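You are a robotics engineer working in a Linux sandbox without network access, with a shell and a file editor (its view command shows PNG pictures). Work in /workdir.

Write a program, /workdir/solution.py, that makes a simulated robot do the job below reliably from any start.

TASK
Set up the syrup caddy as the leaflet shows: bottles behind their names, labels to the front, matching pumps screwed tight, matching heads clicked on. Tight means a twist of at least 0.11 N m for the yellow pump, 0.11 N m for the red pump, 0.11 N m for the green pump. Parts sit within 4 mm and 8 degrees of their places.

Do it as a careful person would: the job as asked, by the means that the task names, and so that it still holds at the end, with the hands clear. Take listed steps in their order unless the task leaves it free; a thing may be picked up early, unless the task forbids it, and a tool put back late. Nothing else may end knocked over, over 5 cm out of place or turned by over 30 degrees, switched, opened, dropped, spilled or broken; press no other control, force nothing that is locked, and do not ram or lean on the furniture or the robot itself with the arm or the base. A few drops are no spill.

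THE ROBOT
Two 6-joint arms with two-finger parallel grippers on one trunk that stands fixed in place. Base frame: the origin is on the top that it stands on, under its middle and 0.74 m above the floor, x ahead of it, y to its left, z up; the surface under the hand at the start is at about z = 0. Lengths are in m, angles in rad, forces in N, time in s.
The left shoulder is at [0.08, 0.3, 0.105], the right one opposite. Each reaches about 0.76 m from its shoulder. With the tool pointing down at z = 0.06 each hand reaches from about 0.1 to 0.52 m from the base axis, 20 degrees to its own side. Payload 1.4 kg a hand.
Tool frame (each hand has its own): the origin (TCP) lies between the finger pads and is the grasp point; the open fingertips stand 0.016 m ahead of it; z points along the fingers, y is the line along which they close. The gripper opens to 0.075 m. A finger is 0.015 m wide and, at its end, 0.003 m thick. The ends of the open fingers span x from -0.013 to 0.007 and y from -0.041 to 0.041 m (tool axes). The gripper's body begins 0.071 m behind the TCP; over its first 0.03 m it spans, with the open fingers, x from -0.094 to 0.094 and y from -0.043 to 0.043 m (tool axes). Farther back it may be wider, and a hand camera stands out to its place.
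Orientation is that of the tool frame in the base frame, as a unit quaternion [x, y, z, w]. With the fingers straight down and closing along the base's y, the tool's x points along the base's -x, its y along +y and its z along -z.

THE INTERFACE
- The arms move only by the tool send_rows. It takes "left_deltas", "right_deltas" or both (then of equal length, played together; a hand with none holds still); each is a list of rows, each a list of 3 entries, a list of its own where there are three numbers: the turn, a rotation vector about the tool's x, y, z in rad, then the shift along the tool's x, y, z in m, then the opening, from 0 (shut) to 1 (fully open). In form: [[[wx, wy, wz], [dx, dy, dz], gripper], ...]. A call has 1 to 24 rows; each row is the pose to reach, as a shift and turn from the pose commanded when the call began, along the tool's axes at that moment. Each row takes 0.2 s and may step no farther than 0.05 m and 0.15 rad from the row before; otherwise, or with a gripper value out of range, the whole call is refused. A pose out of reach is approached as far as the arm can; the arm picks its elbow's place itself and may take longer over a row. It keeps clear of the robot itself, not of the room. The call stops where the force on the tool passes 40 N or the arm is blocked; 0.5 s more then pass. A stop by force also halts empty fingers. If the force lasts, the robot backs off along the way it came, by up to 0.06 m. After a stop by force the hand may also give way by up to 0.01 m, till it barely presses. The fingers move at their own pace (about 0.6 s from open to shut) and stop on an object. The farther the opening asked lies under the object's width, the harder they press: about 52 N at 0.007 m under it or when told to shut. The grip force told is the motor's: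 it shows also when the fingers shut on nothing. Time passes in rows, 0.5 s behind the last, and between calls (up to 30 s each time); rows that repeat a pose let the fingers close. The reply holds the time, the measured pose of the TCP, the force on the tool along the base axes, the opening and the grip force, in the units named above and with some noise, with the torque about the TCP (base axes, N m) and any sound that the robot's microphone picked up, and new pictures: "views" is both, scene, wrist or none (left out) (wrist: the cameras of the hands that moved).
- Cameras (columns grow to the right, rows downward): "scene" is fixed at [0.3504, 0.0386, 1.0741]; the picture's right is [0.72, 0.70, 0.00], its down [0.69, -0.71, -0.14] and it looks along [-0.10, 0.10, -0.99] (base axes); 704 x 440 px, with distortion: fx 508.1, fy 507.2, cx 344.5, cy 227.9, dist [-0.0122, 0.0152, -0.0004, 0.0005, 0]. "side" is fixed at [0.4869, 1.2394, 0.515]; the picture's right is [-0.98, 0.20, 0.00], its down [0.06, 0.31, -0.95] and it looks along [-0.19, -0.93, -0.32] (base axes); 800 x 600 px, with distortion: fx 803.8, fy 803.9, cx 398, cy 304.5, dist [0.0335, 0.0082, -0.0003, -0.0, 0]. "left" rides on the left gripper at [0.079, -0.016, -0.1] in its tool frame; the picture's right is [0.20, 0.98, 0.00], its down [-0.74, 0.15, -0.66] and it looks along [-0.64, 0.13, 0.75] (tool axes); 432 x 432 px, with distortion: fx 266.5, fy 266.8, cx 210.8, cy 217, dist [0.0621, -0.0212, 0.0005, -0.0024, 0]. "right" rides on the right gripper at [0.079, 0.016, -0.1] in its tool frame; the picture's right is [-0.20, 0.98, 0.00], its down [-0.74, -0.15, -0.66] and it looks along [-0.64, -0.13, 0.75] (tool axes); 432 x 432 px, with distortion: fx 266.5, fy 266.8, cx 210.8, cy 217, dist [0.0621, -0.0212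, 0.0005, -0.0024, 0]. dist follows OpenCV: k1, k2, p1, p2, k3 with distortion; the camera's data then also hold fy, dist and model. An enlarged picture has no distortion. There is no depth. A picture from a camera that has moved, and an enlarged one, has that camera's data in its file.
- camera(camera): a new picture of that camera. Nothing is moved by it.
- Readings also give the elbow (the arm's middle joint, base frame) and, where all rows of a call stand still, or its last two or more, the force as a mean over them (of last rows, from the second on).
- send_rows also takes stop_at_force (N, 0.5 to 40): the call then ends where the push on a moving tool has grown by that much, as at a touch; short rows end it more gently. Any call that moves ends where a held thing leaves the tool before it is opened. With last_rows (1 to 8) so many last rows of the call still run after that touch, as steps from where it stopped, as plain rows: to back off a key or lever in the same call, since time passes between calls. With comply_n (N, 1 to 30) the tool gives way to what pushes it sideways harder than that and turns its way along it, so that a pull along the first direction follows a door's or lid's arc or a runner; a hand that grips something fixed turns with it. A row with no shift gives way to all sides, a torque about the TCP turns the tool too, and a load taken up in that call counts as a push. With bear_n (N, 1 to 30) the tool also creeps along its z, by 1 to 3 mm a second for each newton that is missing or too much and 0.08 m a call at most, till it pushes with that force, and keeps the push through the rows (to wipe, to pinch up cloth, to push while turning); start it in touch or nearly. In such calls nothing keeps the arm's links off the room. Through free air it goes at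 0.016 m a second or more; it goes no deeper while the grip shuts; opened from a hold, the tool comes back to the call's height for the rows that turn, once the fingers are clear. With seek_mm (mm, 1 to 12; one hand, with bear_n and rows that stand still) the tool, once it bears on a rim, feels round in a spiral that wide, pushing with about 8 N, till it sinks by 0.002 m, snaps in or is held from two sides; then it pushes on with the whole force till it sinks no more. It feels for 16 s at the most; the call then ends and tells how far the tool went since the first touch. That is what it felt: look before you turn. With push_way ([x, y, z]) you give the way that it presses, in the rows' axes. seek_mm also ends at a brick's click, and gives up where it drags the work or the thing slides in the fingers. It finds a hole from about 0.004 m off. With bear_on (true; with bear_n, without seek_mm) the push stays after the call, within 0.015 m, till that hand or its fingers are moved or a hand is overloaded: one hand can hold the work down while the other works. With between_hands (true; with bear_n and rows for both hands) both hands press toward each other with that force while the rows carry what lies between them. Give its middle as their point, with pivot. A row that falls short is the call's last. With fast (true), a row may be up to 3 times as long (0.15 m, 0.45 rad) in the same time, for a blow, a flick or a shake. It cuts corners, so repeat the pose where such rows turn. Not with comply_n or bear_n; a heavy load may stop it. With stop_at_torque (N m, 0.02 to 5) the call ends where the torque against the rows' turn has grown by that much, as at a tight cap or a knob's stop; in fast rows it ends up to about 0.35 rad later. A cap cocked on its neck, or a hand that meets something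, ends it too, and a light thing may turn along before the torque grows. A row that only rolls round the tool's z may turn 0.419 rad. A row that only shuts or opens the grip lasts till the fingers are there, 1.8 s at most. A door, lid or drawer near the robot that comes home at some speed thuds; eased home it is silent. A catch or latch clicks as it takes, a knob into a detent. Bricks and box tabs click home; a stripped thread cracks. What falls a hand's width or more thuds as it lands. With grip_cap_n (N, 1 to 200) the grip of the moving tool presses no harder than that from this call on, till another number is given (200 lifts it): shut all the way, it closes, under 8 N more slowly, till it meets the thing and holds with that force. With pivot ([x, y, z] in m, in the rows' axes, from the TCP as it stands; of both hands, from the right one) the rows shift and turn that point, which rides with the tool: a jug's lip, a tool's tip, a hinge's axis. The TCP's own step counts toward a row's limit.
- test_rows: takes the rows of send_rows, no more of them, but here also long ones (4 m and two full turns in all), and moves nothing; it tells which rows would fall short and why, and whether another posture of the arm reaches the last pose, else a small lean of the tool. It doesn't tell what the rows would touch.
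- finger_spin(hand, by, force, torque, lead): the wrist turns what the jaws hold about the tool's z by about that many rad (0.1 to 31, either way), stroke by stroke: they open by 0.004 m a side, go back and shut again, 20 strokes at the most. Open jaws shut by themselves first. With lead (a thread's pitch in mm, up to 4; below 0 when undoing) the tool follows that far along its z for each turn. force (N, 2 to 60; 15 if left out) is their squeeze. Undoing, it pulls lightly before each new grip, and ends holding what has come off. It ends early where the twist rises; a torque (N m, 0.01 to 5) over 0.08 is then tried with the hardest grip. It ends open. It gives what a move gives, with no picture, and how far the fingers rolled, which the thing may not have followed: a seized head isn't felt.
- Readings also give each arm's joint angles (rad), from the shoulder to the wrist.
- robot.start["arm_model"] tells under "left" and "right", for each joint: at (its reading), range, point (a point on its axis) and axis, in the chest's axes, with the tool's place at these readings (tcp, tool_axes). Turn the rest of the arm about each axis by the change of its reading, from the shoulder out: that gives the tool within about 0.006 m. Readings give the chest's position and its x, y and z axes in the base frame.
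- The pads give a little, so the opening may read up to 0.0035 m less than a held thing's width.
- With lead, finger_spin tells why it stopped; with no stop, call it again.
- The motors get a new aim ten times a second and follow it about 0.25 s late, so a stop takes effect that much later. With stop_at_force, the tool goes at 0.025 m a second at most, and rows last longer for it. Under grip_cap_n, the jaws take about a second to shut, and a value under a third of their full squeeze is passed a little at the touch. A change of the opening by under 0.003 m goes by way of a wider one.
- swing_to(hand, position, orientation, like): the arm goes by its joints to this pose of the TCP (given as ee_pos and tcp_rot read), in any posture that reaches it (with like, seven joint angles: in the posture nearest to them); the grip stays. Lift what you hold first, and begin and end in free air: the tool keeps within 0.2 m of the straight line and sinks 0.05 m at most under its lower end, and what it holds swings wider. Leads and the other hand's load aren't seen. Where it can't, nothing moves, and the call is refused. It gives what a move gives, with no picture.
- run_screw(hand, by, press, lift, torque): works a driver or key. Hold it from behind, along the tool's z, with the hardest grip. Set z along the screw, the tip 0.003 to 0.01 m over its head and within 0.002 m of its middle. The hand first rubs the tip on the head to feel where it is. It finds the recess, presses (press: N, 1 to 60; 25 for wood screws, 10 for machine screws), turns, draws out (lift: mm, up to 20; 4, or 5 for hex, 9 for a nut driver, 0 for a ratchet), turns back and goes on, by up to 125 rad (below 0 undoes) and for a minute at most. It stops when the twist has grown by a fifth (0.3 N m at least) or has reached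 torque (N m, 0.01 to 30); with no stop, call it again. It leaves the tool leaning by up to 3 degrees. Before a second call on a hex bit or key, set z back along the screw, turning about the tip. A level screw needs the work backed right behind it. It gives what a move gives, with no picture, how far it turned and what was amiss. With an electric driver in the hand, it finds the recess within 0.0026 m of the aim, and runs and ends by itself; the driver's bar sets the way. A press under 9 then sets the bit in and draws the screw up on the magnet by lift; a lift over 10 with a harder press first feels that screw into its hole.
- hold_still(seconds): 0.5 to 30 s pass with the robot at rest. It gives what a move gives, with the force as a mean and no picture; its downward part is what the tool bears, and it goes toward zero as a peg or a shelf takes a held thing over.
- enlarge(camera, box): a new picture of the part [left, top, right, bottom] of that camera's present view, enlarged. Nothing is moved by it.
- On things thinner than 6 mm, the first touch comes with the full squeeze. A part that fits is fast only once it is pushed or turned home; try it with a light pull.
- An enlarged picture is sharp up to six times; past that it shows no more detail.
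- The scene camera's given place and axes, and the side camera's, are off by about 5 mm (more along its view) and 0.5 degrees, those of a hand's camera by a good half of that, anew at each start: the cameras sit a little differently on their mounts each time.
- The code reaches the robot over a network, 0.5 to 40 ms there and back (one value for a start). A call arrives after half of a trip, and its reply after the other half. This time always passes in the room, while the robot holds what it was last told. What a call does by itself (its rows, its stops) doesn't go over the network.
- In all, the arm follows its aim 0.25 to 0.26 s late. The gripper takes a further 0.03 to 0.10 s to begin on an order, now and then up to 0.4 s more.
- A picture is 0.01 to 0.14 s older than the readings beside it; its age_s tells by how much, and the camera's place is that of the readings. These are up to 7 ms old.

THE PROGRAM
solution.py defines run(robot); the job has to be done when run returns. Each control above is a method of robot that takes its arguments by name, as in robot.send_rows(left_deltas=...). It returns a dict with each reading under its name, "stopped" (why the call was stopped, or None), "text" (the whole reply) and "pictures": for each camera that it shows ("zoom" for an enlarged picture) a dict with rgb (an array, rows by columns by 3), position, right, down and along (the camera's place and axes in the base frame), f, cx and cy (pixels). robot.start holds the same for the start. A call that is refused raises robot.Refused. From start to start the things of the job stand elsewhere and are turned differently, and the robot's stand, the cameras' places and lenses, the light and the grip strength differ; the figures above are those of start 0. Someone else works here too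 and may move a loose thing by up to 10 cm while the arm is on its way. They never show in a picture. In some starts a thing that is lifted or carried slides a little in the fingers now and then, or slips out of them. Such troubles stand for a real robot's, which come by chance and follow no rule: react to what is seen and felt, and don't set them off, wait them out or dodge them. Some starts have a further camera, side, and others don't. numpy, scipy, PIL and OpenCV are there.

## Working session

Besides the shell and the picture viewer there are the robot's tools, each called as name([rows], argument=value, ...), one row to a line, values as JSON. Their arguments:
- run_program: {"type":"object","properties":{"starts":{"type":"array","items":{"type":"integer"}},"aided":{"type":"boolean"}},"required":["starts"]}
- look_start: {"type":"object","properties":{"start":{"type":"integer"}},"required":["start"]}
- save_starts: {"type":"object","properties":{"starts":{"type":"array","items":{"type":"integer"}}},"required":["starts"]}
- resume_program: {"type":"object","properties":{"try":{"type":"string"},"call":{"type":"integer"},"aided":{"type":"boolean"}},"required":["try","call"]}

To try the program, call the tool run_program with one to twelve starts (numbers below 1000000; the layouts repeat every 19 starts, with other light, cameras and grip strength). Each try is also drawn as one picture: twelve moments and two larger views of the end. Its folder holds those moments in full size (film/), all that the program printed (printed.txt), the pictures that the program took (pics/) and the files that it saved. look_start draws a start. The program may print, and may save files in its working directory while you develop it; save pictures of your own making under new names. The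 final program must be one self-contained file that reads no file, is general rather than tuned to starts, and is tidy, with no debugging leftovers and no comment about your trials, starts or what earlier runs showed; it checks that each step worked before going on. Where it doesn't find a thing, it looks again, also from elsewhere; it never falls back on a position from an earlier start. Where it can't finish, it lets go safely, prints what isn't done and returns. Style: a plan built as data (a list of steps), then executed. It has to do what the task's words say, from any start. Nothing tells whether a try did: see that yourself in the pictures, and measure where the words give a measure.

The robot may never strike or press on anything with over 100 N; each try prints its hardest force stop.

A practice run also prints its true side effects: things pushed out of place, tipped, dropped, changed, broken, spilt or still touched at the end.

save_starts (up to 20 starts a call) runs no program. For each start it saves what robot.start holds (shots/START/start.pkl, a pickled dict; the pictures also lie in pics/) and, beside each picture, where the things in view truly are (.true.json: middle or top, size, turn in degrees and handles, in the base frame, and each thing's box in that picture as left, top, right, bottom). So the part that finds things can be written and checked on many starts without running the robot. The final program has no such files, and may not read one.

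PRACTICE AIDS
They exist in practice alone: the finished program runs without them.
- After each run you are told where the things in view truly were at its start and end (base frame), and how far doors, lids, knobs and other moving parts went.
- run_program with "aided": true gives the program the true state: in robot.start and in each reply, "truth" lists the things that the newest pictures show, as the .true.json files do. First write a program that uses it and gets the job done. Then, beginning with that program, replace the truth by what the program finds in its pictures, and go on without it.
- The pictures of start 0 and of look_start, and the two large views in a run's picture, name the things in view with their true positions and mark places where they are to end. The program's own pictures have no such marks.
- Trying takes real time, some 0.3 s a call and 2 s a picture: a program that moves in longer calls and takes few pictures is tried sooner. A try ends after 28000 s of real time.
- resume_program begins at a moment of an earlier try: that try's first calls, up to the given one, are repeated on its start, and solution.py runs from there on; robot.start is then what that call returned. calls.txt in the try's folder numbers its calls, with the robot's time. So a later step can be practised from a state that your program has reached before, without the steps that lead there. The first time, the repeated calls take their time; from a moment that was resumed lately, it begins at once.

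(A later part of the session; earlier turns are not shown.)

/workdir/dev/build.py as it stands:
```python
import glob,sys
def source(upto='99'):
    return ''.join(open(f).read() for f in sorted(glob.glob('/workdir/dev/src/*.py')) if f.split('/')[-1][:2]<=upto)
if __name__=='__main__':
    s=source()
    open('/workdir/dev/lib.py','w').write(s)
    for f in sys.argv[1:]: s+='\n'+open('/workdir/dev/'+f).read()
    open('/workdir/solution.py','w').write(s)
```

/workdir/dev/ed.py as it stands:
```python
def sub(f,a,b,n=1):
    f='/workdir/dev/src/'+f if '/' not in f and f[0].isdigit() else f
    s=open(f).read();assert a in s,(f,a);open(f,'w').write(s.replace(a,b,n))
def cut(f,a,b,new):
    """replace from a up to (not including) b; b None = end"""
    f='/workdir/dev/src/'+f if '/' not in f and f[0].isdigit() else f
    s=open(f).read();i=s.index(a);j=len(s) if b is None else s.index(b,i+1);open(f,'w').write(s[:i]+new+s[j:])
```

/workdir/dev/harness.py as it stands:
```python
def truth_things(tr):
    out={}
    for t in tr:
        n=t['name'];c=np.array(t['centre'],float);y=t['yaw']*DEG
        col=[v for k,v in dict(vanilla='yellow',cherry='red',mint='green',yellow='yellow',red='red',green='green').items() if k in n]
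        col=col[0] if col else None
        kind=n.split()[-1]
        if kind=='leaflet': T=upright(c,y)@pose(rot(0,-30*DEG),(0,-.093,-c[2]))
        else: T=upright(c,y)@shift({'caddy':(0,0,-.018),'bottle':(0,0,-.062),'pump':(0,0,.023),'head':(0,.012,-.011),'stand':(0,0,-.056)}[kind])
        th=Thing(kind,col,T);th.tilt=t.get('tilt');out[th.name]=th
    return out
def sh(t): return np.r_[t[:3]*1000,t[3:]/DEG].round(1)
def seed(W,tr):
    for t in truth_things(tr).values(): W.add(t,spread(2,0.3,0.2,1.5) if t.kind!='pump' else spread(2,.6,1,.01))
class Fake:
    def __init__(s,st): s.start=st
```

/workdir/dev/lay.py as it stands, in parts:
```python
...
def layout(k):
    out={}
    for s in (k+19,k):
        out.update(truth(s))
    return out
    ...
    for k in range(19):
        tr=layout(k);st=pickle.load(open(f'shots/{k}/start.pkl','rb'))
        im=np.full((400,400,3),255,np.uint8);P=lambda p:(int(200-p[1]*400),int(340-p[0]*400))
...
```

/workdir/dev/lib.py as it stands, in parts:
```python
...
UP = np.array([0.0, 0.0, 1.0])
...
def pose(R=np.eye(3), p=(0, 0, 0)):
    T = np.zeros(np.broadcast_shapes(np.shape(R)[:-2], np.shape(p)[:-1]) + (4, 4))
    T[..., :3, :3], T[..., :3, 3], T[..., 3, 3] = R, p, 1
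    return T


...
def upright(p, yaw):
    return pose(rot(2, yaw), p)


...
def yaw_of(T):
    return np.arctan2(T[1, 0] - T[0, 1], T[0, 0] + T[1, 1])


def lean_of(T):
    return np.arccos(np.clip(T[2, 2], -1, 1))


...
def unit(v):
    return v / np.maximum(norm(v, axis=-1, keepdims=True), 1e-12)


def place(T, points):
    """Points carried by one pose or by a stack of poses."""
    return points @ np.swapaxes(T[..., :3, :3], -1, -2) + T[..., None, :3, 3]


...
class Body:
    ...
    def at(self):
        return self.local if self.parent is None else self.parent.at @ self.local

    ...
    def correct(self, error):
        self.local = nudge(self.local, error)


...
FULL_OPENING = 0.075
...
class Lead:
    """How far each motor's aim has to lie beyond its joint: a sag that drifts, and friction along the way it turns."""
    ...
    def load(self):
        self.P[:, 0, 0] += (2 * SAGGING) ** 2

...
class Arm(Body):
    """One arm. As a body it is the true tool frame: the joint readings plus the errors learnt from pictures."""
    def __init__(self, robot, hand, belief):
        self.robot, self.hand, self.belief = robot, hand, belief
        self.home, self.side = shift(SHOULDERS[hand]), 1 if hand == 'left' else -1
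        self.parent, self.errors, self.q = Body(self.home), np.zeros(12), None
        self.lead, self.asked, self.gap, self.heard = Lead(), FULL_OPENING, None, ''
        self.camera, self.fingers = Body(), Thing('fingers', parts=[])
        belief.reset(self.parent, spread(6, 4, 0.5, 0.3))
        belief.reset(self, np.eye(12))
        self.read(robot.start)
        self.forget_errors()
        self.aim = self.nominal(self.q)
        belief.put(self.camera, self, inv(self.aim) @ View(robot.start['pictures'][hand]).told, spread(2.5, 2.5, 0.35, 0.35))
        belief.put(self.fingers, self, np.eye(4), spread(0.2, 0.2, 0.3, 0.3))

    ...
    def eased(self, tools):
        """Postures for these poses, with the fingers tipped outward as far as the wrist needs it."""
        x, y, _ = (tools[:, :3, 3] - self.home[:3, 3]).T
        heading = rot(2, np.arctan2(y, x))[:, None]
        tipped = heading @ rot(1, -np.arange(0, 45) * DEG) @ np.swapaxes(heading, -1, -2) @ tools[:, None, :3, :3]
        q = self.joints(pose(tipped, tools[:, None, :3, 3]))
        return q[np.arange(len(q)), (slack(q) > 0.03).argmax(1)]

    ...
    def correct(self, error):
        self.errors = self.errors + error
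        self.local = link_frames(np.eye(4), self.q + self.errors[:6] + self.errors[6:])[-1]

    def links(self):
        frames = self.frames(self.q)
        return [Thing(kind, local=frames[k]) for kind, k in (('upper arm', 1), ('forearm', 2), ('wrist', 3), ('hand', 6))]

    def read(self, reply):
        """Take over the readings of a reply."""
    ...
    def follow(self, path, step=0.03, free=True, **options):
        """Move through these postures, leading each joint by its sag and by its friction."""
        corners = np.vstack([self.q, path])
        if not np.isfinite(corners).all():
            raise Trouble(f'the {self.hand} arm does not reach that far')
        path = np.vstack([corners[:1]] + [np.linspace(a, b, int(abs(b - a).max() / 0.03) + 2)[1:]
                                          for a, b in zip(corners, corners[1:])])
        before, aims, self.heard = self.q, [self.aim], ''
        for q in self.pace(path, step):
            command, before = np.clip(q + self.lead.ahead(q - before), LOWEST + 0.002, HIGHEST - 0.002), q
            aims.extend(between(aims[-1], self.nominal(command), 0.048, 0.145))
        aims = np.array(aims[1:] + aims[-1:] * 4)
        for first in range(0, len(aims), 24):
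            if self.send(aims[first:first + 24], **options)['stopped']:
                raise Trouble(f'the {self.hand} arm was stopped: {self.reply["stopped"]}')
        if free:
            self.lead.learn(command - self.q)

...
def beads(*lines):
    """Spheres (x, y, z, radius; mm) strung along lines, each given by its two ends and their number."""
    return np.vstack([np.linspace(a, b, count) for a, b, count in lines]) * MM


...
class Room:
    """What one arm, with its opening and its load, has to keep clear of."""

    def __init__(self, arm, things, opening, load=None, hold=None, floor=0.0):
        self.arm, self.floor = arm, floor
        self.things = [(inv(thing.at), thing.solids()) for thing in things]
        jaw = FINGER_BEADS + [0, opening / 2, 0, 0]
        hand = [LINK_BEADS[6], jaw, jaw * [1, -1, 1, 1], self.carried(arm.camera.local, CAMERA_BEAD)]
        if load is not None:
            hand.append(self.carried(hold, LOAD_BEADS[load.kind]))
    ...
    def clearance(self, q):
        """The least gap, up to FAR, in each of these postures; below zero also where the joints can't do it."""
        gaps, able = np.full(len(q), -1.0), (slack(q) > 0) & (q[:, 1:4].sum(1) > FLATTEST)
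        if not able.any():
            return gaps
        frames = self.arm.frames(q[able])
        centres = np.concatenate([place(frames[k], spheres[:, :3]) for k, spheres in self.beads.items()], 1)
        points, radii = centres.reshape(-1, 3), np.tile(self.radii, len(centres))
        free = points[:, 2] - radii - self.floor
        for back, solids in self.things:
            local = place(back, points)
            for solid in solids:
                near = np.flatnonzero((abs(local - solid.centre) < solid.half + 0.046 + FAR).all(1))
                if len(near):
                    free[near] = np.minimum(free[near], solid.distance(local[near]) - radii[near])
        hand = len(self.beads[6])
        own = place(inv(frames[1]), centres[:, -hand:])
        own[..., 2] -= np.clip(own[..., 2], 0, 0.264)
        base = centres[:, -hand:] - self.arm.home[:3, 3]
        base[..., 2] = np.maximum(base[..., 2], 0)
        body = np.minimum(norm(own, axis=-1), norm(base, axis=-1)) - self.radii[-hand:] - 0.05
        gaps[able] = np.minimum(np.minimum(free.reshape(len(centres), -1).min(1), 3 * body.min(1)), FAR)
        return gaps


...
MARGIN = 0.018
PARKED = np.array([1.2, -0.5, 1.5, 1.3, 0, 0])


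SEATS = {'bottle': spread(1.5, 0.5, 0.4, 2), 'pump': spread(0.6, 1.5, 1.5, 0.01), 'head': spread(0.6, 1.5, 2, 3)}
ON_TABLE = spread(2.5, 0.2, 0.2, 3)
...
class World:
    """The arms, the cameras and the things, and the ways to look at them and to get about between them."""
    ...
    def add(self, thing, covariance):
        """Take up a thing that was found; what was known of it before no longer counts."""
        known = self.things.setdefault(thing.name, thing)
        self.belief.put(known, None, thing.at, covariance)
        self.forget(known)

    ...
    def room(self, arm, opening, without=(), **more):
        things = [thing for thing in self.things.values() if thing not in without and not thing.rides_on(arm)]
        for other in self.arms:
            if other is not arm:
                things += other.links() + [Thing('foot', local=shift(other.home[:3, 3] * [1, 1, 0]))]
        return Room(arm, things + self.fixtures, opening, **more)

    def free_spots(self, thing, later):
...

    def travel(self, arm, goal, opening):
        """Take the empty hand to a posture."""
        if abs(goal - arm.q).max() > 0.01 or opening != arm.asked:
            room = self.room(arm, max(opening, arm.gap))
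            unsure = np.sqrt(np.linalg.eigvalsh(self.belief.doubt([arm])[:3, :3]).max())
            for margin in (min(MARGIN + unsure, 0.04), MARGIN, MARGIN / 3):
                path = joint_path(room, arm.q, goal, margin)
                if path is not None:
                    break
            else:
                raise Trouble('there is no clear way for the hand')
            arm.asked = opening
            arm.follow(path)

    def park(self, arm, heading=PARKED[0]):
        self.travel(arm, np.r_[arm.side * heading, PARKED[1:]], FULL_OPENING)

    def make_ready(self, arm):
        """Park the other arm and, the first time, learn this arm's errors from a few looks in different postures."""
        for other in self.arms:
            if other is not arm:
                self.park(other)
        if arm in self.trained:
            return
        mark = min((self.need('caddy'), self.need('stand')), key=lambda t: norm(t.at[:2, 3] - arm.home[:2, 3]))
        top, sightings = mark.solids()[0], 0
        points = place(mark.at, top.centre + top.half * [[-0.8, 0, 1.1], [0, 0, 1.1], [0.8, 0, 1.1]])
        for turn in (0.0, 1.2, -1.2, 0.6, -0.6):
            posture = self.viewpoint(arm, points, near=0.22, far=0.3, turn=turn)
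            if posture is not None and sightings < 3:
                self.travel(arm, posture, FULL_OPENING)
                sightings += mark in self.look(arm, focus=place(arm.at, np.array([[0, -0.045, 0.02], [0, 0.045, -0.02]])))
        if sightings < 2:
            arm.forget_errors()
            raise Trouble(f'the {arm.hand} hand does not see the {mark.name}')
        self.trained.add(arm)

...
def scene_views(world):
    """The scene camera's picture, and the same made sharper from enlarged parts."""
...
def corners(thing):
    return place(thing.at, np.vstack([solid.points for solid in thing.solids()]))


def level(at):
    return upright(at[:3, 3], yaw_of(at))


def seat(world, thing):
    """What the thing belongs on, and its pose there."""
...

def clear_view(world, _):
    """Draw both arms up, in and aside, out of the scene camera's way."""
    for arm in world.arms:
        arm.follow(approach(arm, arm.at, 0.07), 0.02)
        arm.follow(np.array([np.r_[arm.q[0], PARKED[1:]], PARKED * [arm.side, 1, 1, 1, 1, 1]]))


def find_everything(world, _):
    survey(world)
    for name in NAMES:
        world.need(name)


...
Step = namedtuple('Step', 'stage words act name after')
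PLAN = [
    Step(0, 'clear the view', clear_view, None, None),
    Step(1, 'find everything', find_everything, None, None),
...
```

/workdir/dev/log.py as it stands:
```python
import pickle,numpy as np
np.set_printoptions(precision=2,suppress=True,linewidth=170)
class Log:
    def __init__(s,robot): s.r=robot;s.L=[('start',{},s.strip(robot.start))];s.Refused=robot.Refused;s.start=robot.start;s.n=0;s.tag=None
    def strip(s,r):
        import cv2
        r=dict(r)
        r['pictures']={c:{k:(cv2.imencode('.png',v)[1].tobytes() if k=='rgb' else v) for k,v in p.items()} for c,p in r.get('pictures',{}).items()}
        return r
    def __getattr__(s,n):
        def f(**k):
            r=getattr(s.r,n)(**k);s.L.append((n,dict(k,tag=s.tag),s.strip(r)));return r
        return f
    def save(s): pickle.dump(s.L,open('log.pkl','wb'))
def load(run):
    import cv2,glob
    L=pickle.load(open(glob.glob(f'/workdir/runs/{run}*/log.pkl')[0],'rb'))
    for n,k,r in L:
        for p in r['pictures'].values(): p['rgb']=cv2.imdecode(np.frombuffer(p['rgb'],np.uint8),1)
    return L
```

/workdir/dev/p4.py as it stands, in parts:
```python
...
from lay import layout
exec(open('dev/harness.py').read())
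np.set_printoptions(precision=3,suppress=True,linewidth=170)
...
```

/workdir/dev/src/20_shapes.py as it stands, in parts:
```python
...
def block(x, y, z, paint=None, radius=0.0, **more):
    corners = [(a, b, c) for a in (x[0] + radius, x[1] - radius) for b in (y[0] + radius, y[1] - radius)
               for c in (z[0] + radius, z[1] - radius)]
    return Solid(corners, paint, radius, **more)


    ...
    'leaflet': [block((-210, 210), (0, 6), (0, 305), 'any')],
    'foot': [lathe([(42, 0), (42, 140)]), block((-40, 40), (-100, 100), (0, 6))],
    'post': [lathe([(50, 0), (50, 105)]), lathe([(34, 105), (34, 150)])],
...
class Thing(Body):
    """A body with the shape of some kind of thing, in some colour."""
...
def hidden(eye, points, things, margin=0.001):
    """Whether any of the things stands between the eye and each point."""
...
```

```bash
cd /workdir/dev; cat > e.py <<'EOF'
from ed import *
sub('20_shapes.py',"""    'foot': [""","""    'wall': [block((-1500, 1500), (200, 400), (0, 900))],
    'foot': [""")
sub('40_arm.py',"""    def links(self):
        frames = self.frames(self.q)
""","""    def links(self, q=None):
        frames = self.frames(self.q if q is None else q)
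""")
sub('40_arm.py',"self.lead, self.asked, self.gap, self.heard = Lead(), FULL_OPENING, None, ''","self.lead, self.asked, self.gap, self.heard, self.parked = Lead(), FULL_OPENING, None, '', False")
sub('40_arm.py',"before, aims, self.heard = self.q, [self.aim], ''","before, aims, self.heard, self.parked = self.q, [self.aim], '', False")
sub('50_paths.py','"""What one arm, with its opening and its load, has to keep clear of."""','"""What one arm, with its opening and its load, has to keep clear of; floor is a height that the hand stays above."""')
sub('50_paths.py',"""        free = points[:, 2] - radii - self.floor
""","""        hand = len(self.beads[6])
        free = points[:, 2] - radii
        free.reshape(len(centres), -1)[:, -hand:] -= self.floor
""")
sub('50_paths.py',"""        hand = len(self.beads[6])
        own =""","""        own =""")
sub('60_world.py',"PARKED = np.array([1.2, -0.5, 1.5, 1.3, 0, 0])\n\n","""TALLEST = 0.16
PARKED = np.array([(heading, *fold, 0, 0) for heading in np.linspace(-2.4, 2.4, 25)
                   for fold in ((-0.85, 1.45, 1.45), (-0.5, 1.35, 1.4), (-0.1, 1.0, 1.4))])
""")
sub('60_world.py',"""        return Room(arm, things + self.fixtures, opening, **more)
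""","""        if 'leaflet' in self.things:
            things.append(Thing('wall', local=level(self.things['leaflet'].at)))
        return Room(arm, things + self.fixtures, opening, **more)

    def ground(self, step=0.03):
        \"\"\"Points of the table within the arms' reach and before the leaflet.\"\"\"
        spots = np.mgrid[-0.06:0.67:step, -0.57:0.58:step, 0:1].reshape(3, -1).T
        if 'leaflet' in self.things:
            spots = spots[place(inv(level(self.things['leaflet'].at)), spots)[:, 1] < 0]
        gaps = norm(spots[:, None, :2] - [arm.home[:2, 3] for arm in self.arms], axis=-1).min(1)
        return spots[(gaps > 0.05) & (gaps < 0.6)]
""")
sub('60_world.py',"def travel(self, arm, goal, opening):","def travel(self, arm, goal, opening, floor=0.0):")
sub('60_world.py',"room = self.room(arm, max(opening, arm.gap))","room = self.room(arm, max(opening, arm.gap), floor=floor)")
cut('60_world.py',"    def park(","    def make_ready",'''    def park(self, arm, spots=None):
        """Fold the arm up where it leaves most of the table, or of these spots, open from above and to the scene camera."""
        if arm.parked and spots is None:
            return
        spots = self.ground() if spots is None else spots
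        postures = PARKED[self.room(arm, FULL_OPENING).clearance(PARKED) > 0.04]
        costs = [sum(hidden(eye, spots, arm.links(q)).mean() for eye in (self.scene.at[:3, 3], 10 * UP))
                 + 0.012 * norm(q - arm.q) for q in postures]
        self.travel(arm, postures[np.argmin(costs)], FULL_OPENING, np.clip(arm.at[2, 3] - 0.04, 0, TALLEST))
        arm.parked = True

''')
sub('80_job.py','''def level(at):
    return upright(at[:3, 3], yaw_of(at))


''','')
sub('10_geom.py','''def lean_of(T):''','''def level(T):
    return upright(T[:3, 3], yaw_of(T))


def lean_of(T):''')
cut('80_job.py',"def clear_view","def find_everything",'''def raise_hands(world, _):
    """Draw both hands up from among the things, slanting inward where the leaflet stands over them."""
    find_leaflet(world)
    for arm in world.arms:
        inward, room = unit((arm.home - arm.at)[:3, 3] * [1, 1, 0]), world.room(arm, arm.gap)
        ways = [arm.eased(pose(p=np.linspace(0, 1, 25)[:, None] * (slant * inward + 0.08 * UP)) @ arm.at) for slant in (0, 0.04, 0.08, 0.12)]
        gaps = [np.minimum(room.clearance(way), 0.025).mean() for way in ways]
        arm.follow(ways[np.argmax(gaps - 0.001 * np.arange(len(ways)))], 0.02)


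''')
sub('90_plan.py',"Step(0, 'clear the view', clear_view, None, None)","Step(0, 'raise the hands', raise_hands, None, None)")
EOF
python3 e.py; python3 build.py; cat > p5.py <<'EOF'
import sys,pickle,time,os;os.chdir('/workdir');sys.path.insert(0,'dev')
import lib
from lib import *
from lay import layout
exec(open('dev/harness.py').read())
np.set_printoptions(precision=2,suppress=True,linewidth=170)
for k in range(38):
    st=Fake(pickle.load(open(f'shots/{k}/start.pkl','rb')));W=World(st);F=World(st);seed(F,layout(k%19).values());out=[]
    lib.find_leaflet=lambda w:w.add(truth_things(layout(k%19).values())['leaflet'],ON_TABLE)
    def follow(a,path,*x,**y):
        b=F.arms[W.arms.index(a)];c=F.room(b,.075).clearance(path)*1000;out.append('%s %2.0f/%2.0f/%2.0f'%(a.hand[0],c[0],c.min(),c[-1])+(' sl%3.0f'%(1000*norm((a.frames(path[-1])[-1]-a.at)[:2,3])) if x else ' %s n%d'%(path[-1][:2],len(path))))
        for r in (a,b): r.q=path[-1];r.correct(0)
    Arm.follow=follow
    t0=time.time();raise_hands(W,None)
    for a in W.arms: W.park(a)
    eye=W.scene.at[:3,3];links=[l for a in W.arms for l in a.links()]+W.fixtures
    hid=[(n,round(h,2)) for n,t in F.things.items() if n!='leaflet' and (h:=hidden(eye,corners(t),links).mean())>0]
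    print(k,' | '.join(out),hid,'%.1fs'%(time.time()-t0))
EOF
python3 p5.py
```

```text
0 l  4/ 4/50 sl  0 | r -47/-47/50 sl120 | l 50/50/50 [ 2.4 -0.1] n110 | r 50/50/50 [-0.4 -0.5] n32 [] 0.3s
1 l 14/14/50 sl 80 | r 50/50/50 sl  0 | l 50/50/50 [-0.2 -0.1] n41 | r 50/50/50 [-2.4 -0.1] n111 [] 0.3s
2 l 12/12/50 sl  0 | r 11/11/50 sl  0 | l 50/50/50 [ 2.4 -0.1] n110 | r 50/50/50 [ 0.  -0.1] n26 [] 0.3s
3 l 25/25/50 sl  0 | r 20/20/50 sl 40 | l 50/50/50 [ 0.2  -0.85] n55 | r 50/50/50 [-0.4 -0.5] n29 [] 0.3s
4 l 50/50/50 sl  0 | r  3/ 3/50 sl120 | l 50/50/50 [ 2.4 -0.1] n110 | r 50/50/50 [-0.4 -0.5] n34 [] 0.3s
5 l 47/47/50 sl  0 | r  7/ 7/50 sl 40 | l 50/50/50 [ 2.4 -0.1] n110 | r 50/50/50 [ 0.2 -0.1] n34 [('yellow head', np.float64(1.0)), ('caddy', np.float64(0.25))] 0.3s
6 l 48/48/50 sl  0 | r -20/-20/50 sl120 | l 50/50/50 [ 1.4 -0.1] n67 | r 50/48/50 [ 0.4 -0.1] n50 [('yellow head', np.float64(0.58))] 0.3s
7 l 43/43/50 sl  0 | r -58/-58/50 sl120 | l 50/50/50 [-0.4  -0.85] n57 | r 50/50/50 [ 0.2 -0.1] n54 [] 0.3s
8 l 46/46/50 sl  0 | r 23/23/46 sl  0 | l 50/50/50 [ 2.4 -0.1] n111 | r 46/33/49 [-1.4 -0.1] n96 [] 0.4s
9 l 26/26/50 sl  0 | r 11/11/50 sl 80 | l 50/50/50 [ 2.4 -0.1] n110 | r 50/42/42 [ 0.  -0.1] n40 [('green head', np.float64(0.06))] 0.3s
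10 l 25/25/50 sl  0 | r -32/-32/50 sl120 | l 50/50/50 [ 2.4 -0.1] n110 | r 50/35/50 [-1.8 -0.1] n96 [] 0.4s
11 l  7/ 7/50 sl  0 | r 32/32/50 sl  0 | l 50/50/50 [ 2.4 -0.1] n110 | r 50/50/50 [-0.2 -0.1] n28 [] 0.3s
12 l 47/47/50 sl  0 | r 20/20/50 sl  0 | l 50/50/50 [ 1.4 -0.1] n68 | r 50/50/50 [-0.2 -0.1] n32 [] 0.3s
13 l 34/34/50 sl  0 | r -75/-75/ 8 sl120 | l 50/50/50 [ 0.   -0.85] n55 | r  8/ 8/50 [ 0.4 -0.1] n64 [] 0.4s
14 l  2/ 2/50 sl  0 | r 50/50/50 sl  0 | l 50/50/50 [ 2.4 -0.1] n110 | r 50/48/50 [-0.2 -0.1] n28 [('yellow head', np.float64(1.0))] 0.3s
15 l  4/ 4/50 sl  0 | r -54/-54/50 sl120 | l 50/50/50 [ 2.4 -0.1] n110 | r 50/46/50 [-1.6 -0.1] n77 [('green head', np.float64(0.03))] 0.3s
16 l 28/28/50 sl  0 | r 10/10/50 sl 40 | l 50/50/50 [ 1.2 -0.1] n60 | r 50/33/42 [-1.4 -0.1] n80 [] 0.5s
17 l 32/32/50 sl  0 | r -24/-24/50 sl120 | l 50/50/50 [ 0.4  -0.85] n58 | r 50/43/43 [ 0.2 -0.1] n51 [] 0.3s
18 l 47/47/50 sl  0 | r -11/-11/50 sl120 | l 50/50/50 [ 0.   -0.85] n55 | r 50/50/50 [ 0.2 -0.1] n52 [] 0.3s
19 l  4/ 4/50 sl  0 | r -47/-47/49 sl120 | l 50/50/50 [ 1.8 -0.1] n85 | r 49/33/40 [-1.8 -0.1] n106 [] 0.5s
20 l 14/14/50 sl 80 | r 50/50/50 sl  0 | l 50/50/50 [-0.2 -0.1] n41 | r 50/50/50 [-2.4 -0.1] n111 [('yellow bottle', np.float64(0.01))] 0.3s
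21 l 12/12/50 sl  0 | r 11/11/50 sl  0 | l 50/50/50 [ 2.4 -0.1] n110 | r 50/50/50 [ 0.  -0.1] n26 [] 0.3s
22 l 25/25/50 sl  0 | r 19/19/50 sl 40 | l 50/50/50 [ 2.4 -0.1] n110 | r 50/35/50 [-1.4 -0.1] n84 [] 0.4s
23 l 50/50/50 sl  0 | r  3/ 3/50 sl120 | l 50/50/50 [ 2.4 -0.1] n111 | r 50/50/50 [ 0.2 -0.1] n51 [] 0.3s
24 l 47/47/50 sl  0 | r  7/ 7/50 sl 40 | l 50/50/50 [ 2.4 -0.1] n110 | r 50/50/50 [ 0.2 -0.1] n33 [('yellow head', np.float64(0.13))] 0.3s
25 l 49/49/50 sl  0 | r -20/-20/50 sl120 | l 50/50/50 [ 0.2  -0.85] n55 | r 50/48/50 [ 0.4 -0.1] n49 [] 0.3s
26 l 43/43/50 sl  0 | r -58/-58/48 sl120 | l 50/50/50 [ 2.4 -0.1] n110 | r 48/48/50 [ 0.2 -0.1] n54 [] 0.3s
27 l 46/46/50 sl  0 | r 23/23/46 sl  0 | l 50/50/50 [ 0.4  -0.85] n42 | r 46/42/50 [ 0.  -0.1] n26 [] 0.3s
28 l 26/26/50 sl  0 | r 11/11/50 sl 80 | l 50/50/50 [ 0.2  -0.85] n56 | r 50/50/50 [-0.4 -0.5] n30 [] 0.3s
29 l 25/25/50 sl  0 | r -31/-31/50 sl120 | l 50/50/50 [ 1.4 -0.1] n68 | r 50/50/50 [ 0.  -0.1] n51 [] 0.3s
30 l  7/ 7/50 sl  0 | r 32/32/50 sl  0 | l 50/50/50 [ 2.4 -0.1] n110 | r 50/44/49 [-0.4 -0.1] n33 [] 0.4s
31 l 48/48/50 sl  0 | r 20/20/50 sl  0 | l 50/50/50 [ 1.4 -0.1] n68 | r 50/34/50 [-1.4 -0.1] n92 [] 0.6s
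32 l 34/34/50 sl  0 | r -10/-10/50 sl120 | l 50/50/50 [ 0.2  -0.85] n55 | r 50/50/50 [ 0.4 -0.1] n41 [] 0.3s
33 l  2/ 2/50 sl  0 | r 50/50/50 sl  0 | l 50/50/50 [ 2.4 -0.1] n110 | r 50/48/50 [-0.2 -0.1] n28 [('yellow head', np.float64(1.0))] 0.3s
34 l  4/ 4/50 sl  0 | r -54/-54/50 sl120 | l 50/50/50 [ 2.4 -0.1] n110 | r 50/46/50 [-1.6 -0.1] n78 [('green head', np.float64(0.03))] 0.3s
35 l 28/28/50 sl  0 | r 10/10/50 sl 40 | l 50/50/50 [ 2.4 -0.1] n119 | r 50/46/48 [ 0.  -0.1] n33 [('yellow head', np.float64(1.0)), ('red head', np.float64(0.53)), ('caddy', np.float64(0.25))] 0.4s
36 l 32/32/50 sl  0 | r -24/-24/50 sl120 | l 50/50/50 [ 2.4 -0.1] n111 | r 50/43/43 [ 0.2 -0.1] n51 [] 0.3s
37 l 48/48/50 sl  0 | r -11/-11/50 sl120 | l 50/50/50 [ 2.4 -0.1] n110 | r 50/50/50 [ 0.2 -0.1] n52 [] 0.3s
```

```bash
cd /workdir/dev; cat > e.py <<'EOF'
from ed import *
sub('60_world.py',"""        costs = [sum(hidden(eye, spots, arm.links(q)).mean() for eye in (self.scene.at[:3, 3], 10 * UP))
                 + 0.012 * norm(q - arm.q) for q in postures]
""","""        central = np.exp(-(norm(spots - MIDDLE, axis=1) / 0.28) ** 2)
        costs = [np.average(hidden(self.scene.at[:3, 3], spots, links) + 0.3 * hidden(10 * UP, spots, links), weights=central)
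                 for links in map(arm.links, postures)] + 0.008 * norm(postures - arm.q, axis=1)
""")
sub('60_world.py',"TALLEST = 0.16\n","TALLEST = 0.16\nMIDDLE = np.array([0.28, 0.0, 0.0])\n")
sub('20_shapes.py',"(200, 400)","(215, 400)")
EOF
python3 e.py; python3 build.py; sed -i 's/round(h,2)/round(float(h),2)/' p5.py; python3 p5.py | cut -d'|' -f2-
```

```text
 r -32/-32/50 sl120 | l 50/50/50 [ 1.  -0.1] n51 | r 50/50/50 [-0.2  -0.85] n26 [] 0.3s
 r 50/50/50 sl  0 | l 50/45/50 [ 0.  -0.1] n26 | r 50/50/50 [-1.  -0.1] n51 [] 0.3s
 r 11/11/50 sl  0 | l 50/50/50 [ 1.2 -0.1] n60 | r 50/50/50 [ 0.  -0.1] n26 [] 0.3s
 r 35/35/50 sl  0 | l 50/50/50 [ 1.  -0.1] n51 | r 50/39/45 [-0.2 -0.1] n28 [] 0.3s
 r 18/18/50 sl 40 | l 50/50/50 [ 1.2 -0.1] n60 | r 50/50/50 [-0.2 -0.5] n25 [] 0.3s
 r  7/ 7/50 sl 40 | l 50/50/50 [ 2.2 -0.1] n102 | r 50/41/41 [ 0.  -0.1] n35 [('yellow head', 1.0), ('caddy', 0.25)] 0.3s
 r -5/-5/50 sl120 | l 50/50/50 [ 0.6 -0.1] n35 | r 50/49/49 [ 0.  -0.5] n24 [('yellow bottle', 1.0)] 0.3s
 r -43/-43/50 sl120 | l 50/50/50 [ 2.2 -0.1] n102 | r 50/50/50 [-0.2 -0.5] n30 [] 0.3s
 r 38/38/50 sl  0 | l 50/50/50 [ 1.  -0.1] n53 | r 50/50/50 [-0.4 -0.5] n32 [] 0.3s
 r 22/22/49 sl  0 | l 50/50/50 [ 1.2 -0.1] n59 | r 49/44/50 [ 0.  -0.1] n26 [] 0.3s
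 r -17/-17/50 sl120 | l 50/50/50 [ 0.8 -0.1] n43 | r 50/50/50 [-0.4 -0.5] n32 [] 0.3s
 r 32/32/50 sl  0 | l 50/50/50 [ 1.  -0.1] n51 | r 50/50/50 [-0.2 -0.1] n28 [] 0.3s
 r 20/20/50 sl  0 | l 50/50/50 [ 1.  -0.1] n51 | r 50/50/50 [-0.2 -0.1] n32 [] 0.3s
 r -60/-60/23 sl120 | l 50/50/50 [ 1.  -0.1] n51 | r 23/23/50 [ 0.2 -0.5] n28 [] 0.3s
 r 50/50/50 sl  0 | l 50/50/50 [ 2.4 -0.1] n110 | r 50/44/47 [-0.4 -0.1] n33 [('yellow head', 1.0)] 0.3s
 r -39/-39/50 sl120 | l 50/50/50 [ 1.6 -0.1] n76 | r 50/50/50 [-0.4 -0.5] n33 [('green head', 0.03)] 0.3s
 r 10/10/50 sl  0 | l 50/50/50 [ 0.8 -0.1] n44 | r 50/50/50 [ 0.  -0.1] n26 [] 0.3s
 r -9/-9/50 sl120 | l 50/50/50 [ 0.6 -0.1] n36 | r 50/50/50 [ 0.  -0.5] n29 [] 0.3s
 r  4/ 4/50 sl120 | l 50/50/50 [ 1.8 -0.1] n85 | r 50/50/50 [ 0.2 -0.1] n52 [] 0.3s
 r -32/-32/49 sl120 | l 50/50/50 [ 0.6 -0.1] n36 | r 49/49/50 [-0.2 -0.5] n30 [] 0.3s
 r 50/50/50 sl  0 | l 50/45/50 [ 0.  -0.1] n26 | r 50/50/50 [-1.4 -0.1] n68 [] 0.3s
 r 11/11/50 sl  0 | l 50/50/50 [ 1.2 -0.1] n60 | r 50/50/50 [-0.2 -0.1] n28 [] 0.3s
 r 34/34/50 sl  0 | l 50/50/50 [ 1.2 -0.1] n59 | r 50/39/45 [-0.2 -0.1] n28 [] 0.3s
 r 18/18/50 sl 40 | l 50/50/50 [ 1.  -0.1] n51 | r 50/50/50 [ 0.  -0.5] n23 [] 0.3s
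 r  7/ 7/50 sl 40 | l 50/50/50 [ 1.2 -0.1] n60 | r 50/41/41 [ 0.  -0.1] n34 [] 0.3s
 r -5/-5/50 sl120 | l 50/50/50 [ 1.  -0.1] n51 | r 50/50/50 [ 0.2 -0.5] n25 [('yellow bottle', 0.1), ('yellow head', 0.62)] 0.3s
 r -43/-43/48 sl120 | l 50/50/50 [ 1.2 -0.1] n59 | r 48/48/50 [-0.4 -0.5] n32 [] 0.3s
 r 38/38/50 sl  0 | l 50/50/50 [ 0.6 -0.1] n39 | r 50/50/50 [ 0.  -0.1] n26 [] 0.3s
 r 22/22/49 sl  0 | l 50/50/50 [ 1.  -0.1] n51 | r 49/49/50 [-0.2 -0.5] n27 [] 0.3s
 r -16/-16/50 sl120 | l 50/50/50 [ 1.  -0.1] n51 | r 50/50/50 [ 0.  -0.1] n51 [] 0.3s
 r 32/32/50 sl  0 | l 50/50/50 [ 2.2 -0.1] n102 | r 50/50/50 [-0.4 -0.1] n33 [] 0.3s
 r 20/20/50 sl  0 | l 50/50/50 [ 1.  -0.1] n51 | r 50/50/50 [ 0.  -0.1] n28 [] 0.3s
 r  5/ 5/50 sl 80 | l 50/50/50 [ 1.4 -0.1] n68 | r 50/50/50 [ 0.  -0.5] n8 [] 0.2s
 r 50/50/50 sl  0 | l 50/50/50 [ 2.4 -0.1] n110 | r 50/44/47 [-0.4 -0.1] n33 [('yellow head', 1.0)] 0.3s
 r -39/-39/50 sl120 | l 50/50/50 [ 1.4 -0.1] n67 | r 50/50/50 [-0.4 -0.5] n34 [('green head', 0.03)] 0.3s
 r 10/10/50 sl  0 | l 50/50/50 [ 1.8 -0.1] n85 | r 50/50/50 [ 0.  -0.1] n26 [('yellow head', 1.0), ('red head', 1.0)] 0.3s
 r -9/-9/50 sl120 | l 50/50/50 [ 1.2 -0.1] n60 | r 50/50/50 [ 0.  -0.5] n29 [] 0.3s
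 r  4/ 4/50 sl120 | l 50/50/50 [ 1.  -0.1] n51 | r 50/50/50 [ 0.  -0.5] n29 [] 0.3s
```

```bash
cd /workdir/dev; cat > r3.py <<'EOF'
import traceback
def find_leaflet(W):
    tr=truth_things(W.robot.start['truth'])
    if 'leaflet' in tr: W.add(tr['leaflet'],ON_TABLE)
    else: print('no leaflet')
def run(robot):
    R=Log(robot);W=World(R)
    try:
        raise_hands(W,None)
        for a in W.arms: W.park(a)
        scene_views(W)
    except Exception: print(traceback.format_exc()[-300:])
    finally: R.save()
EOF
python3 build.py log.py harness.py r3.py
```

```text
(no output)
```

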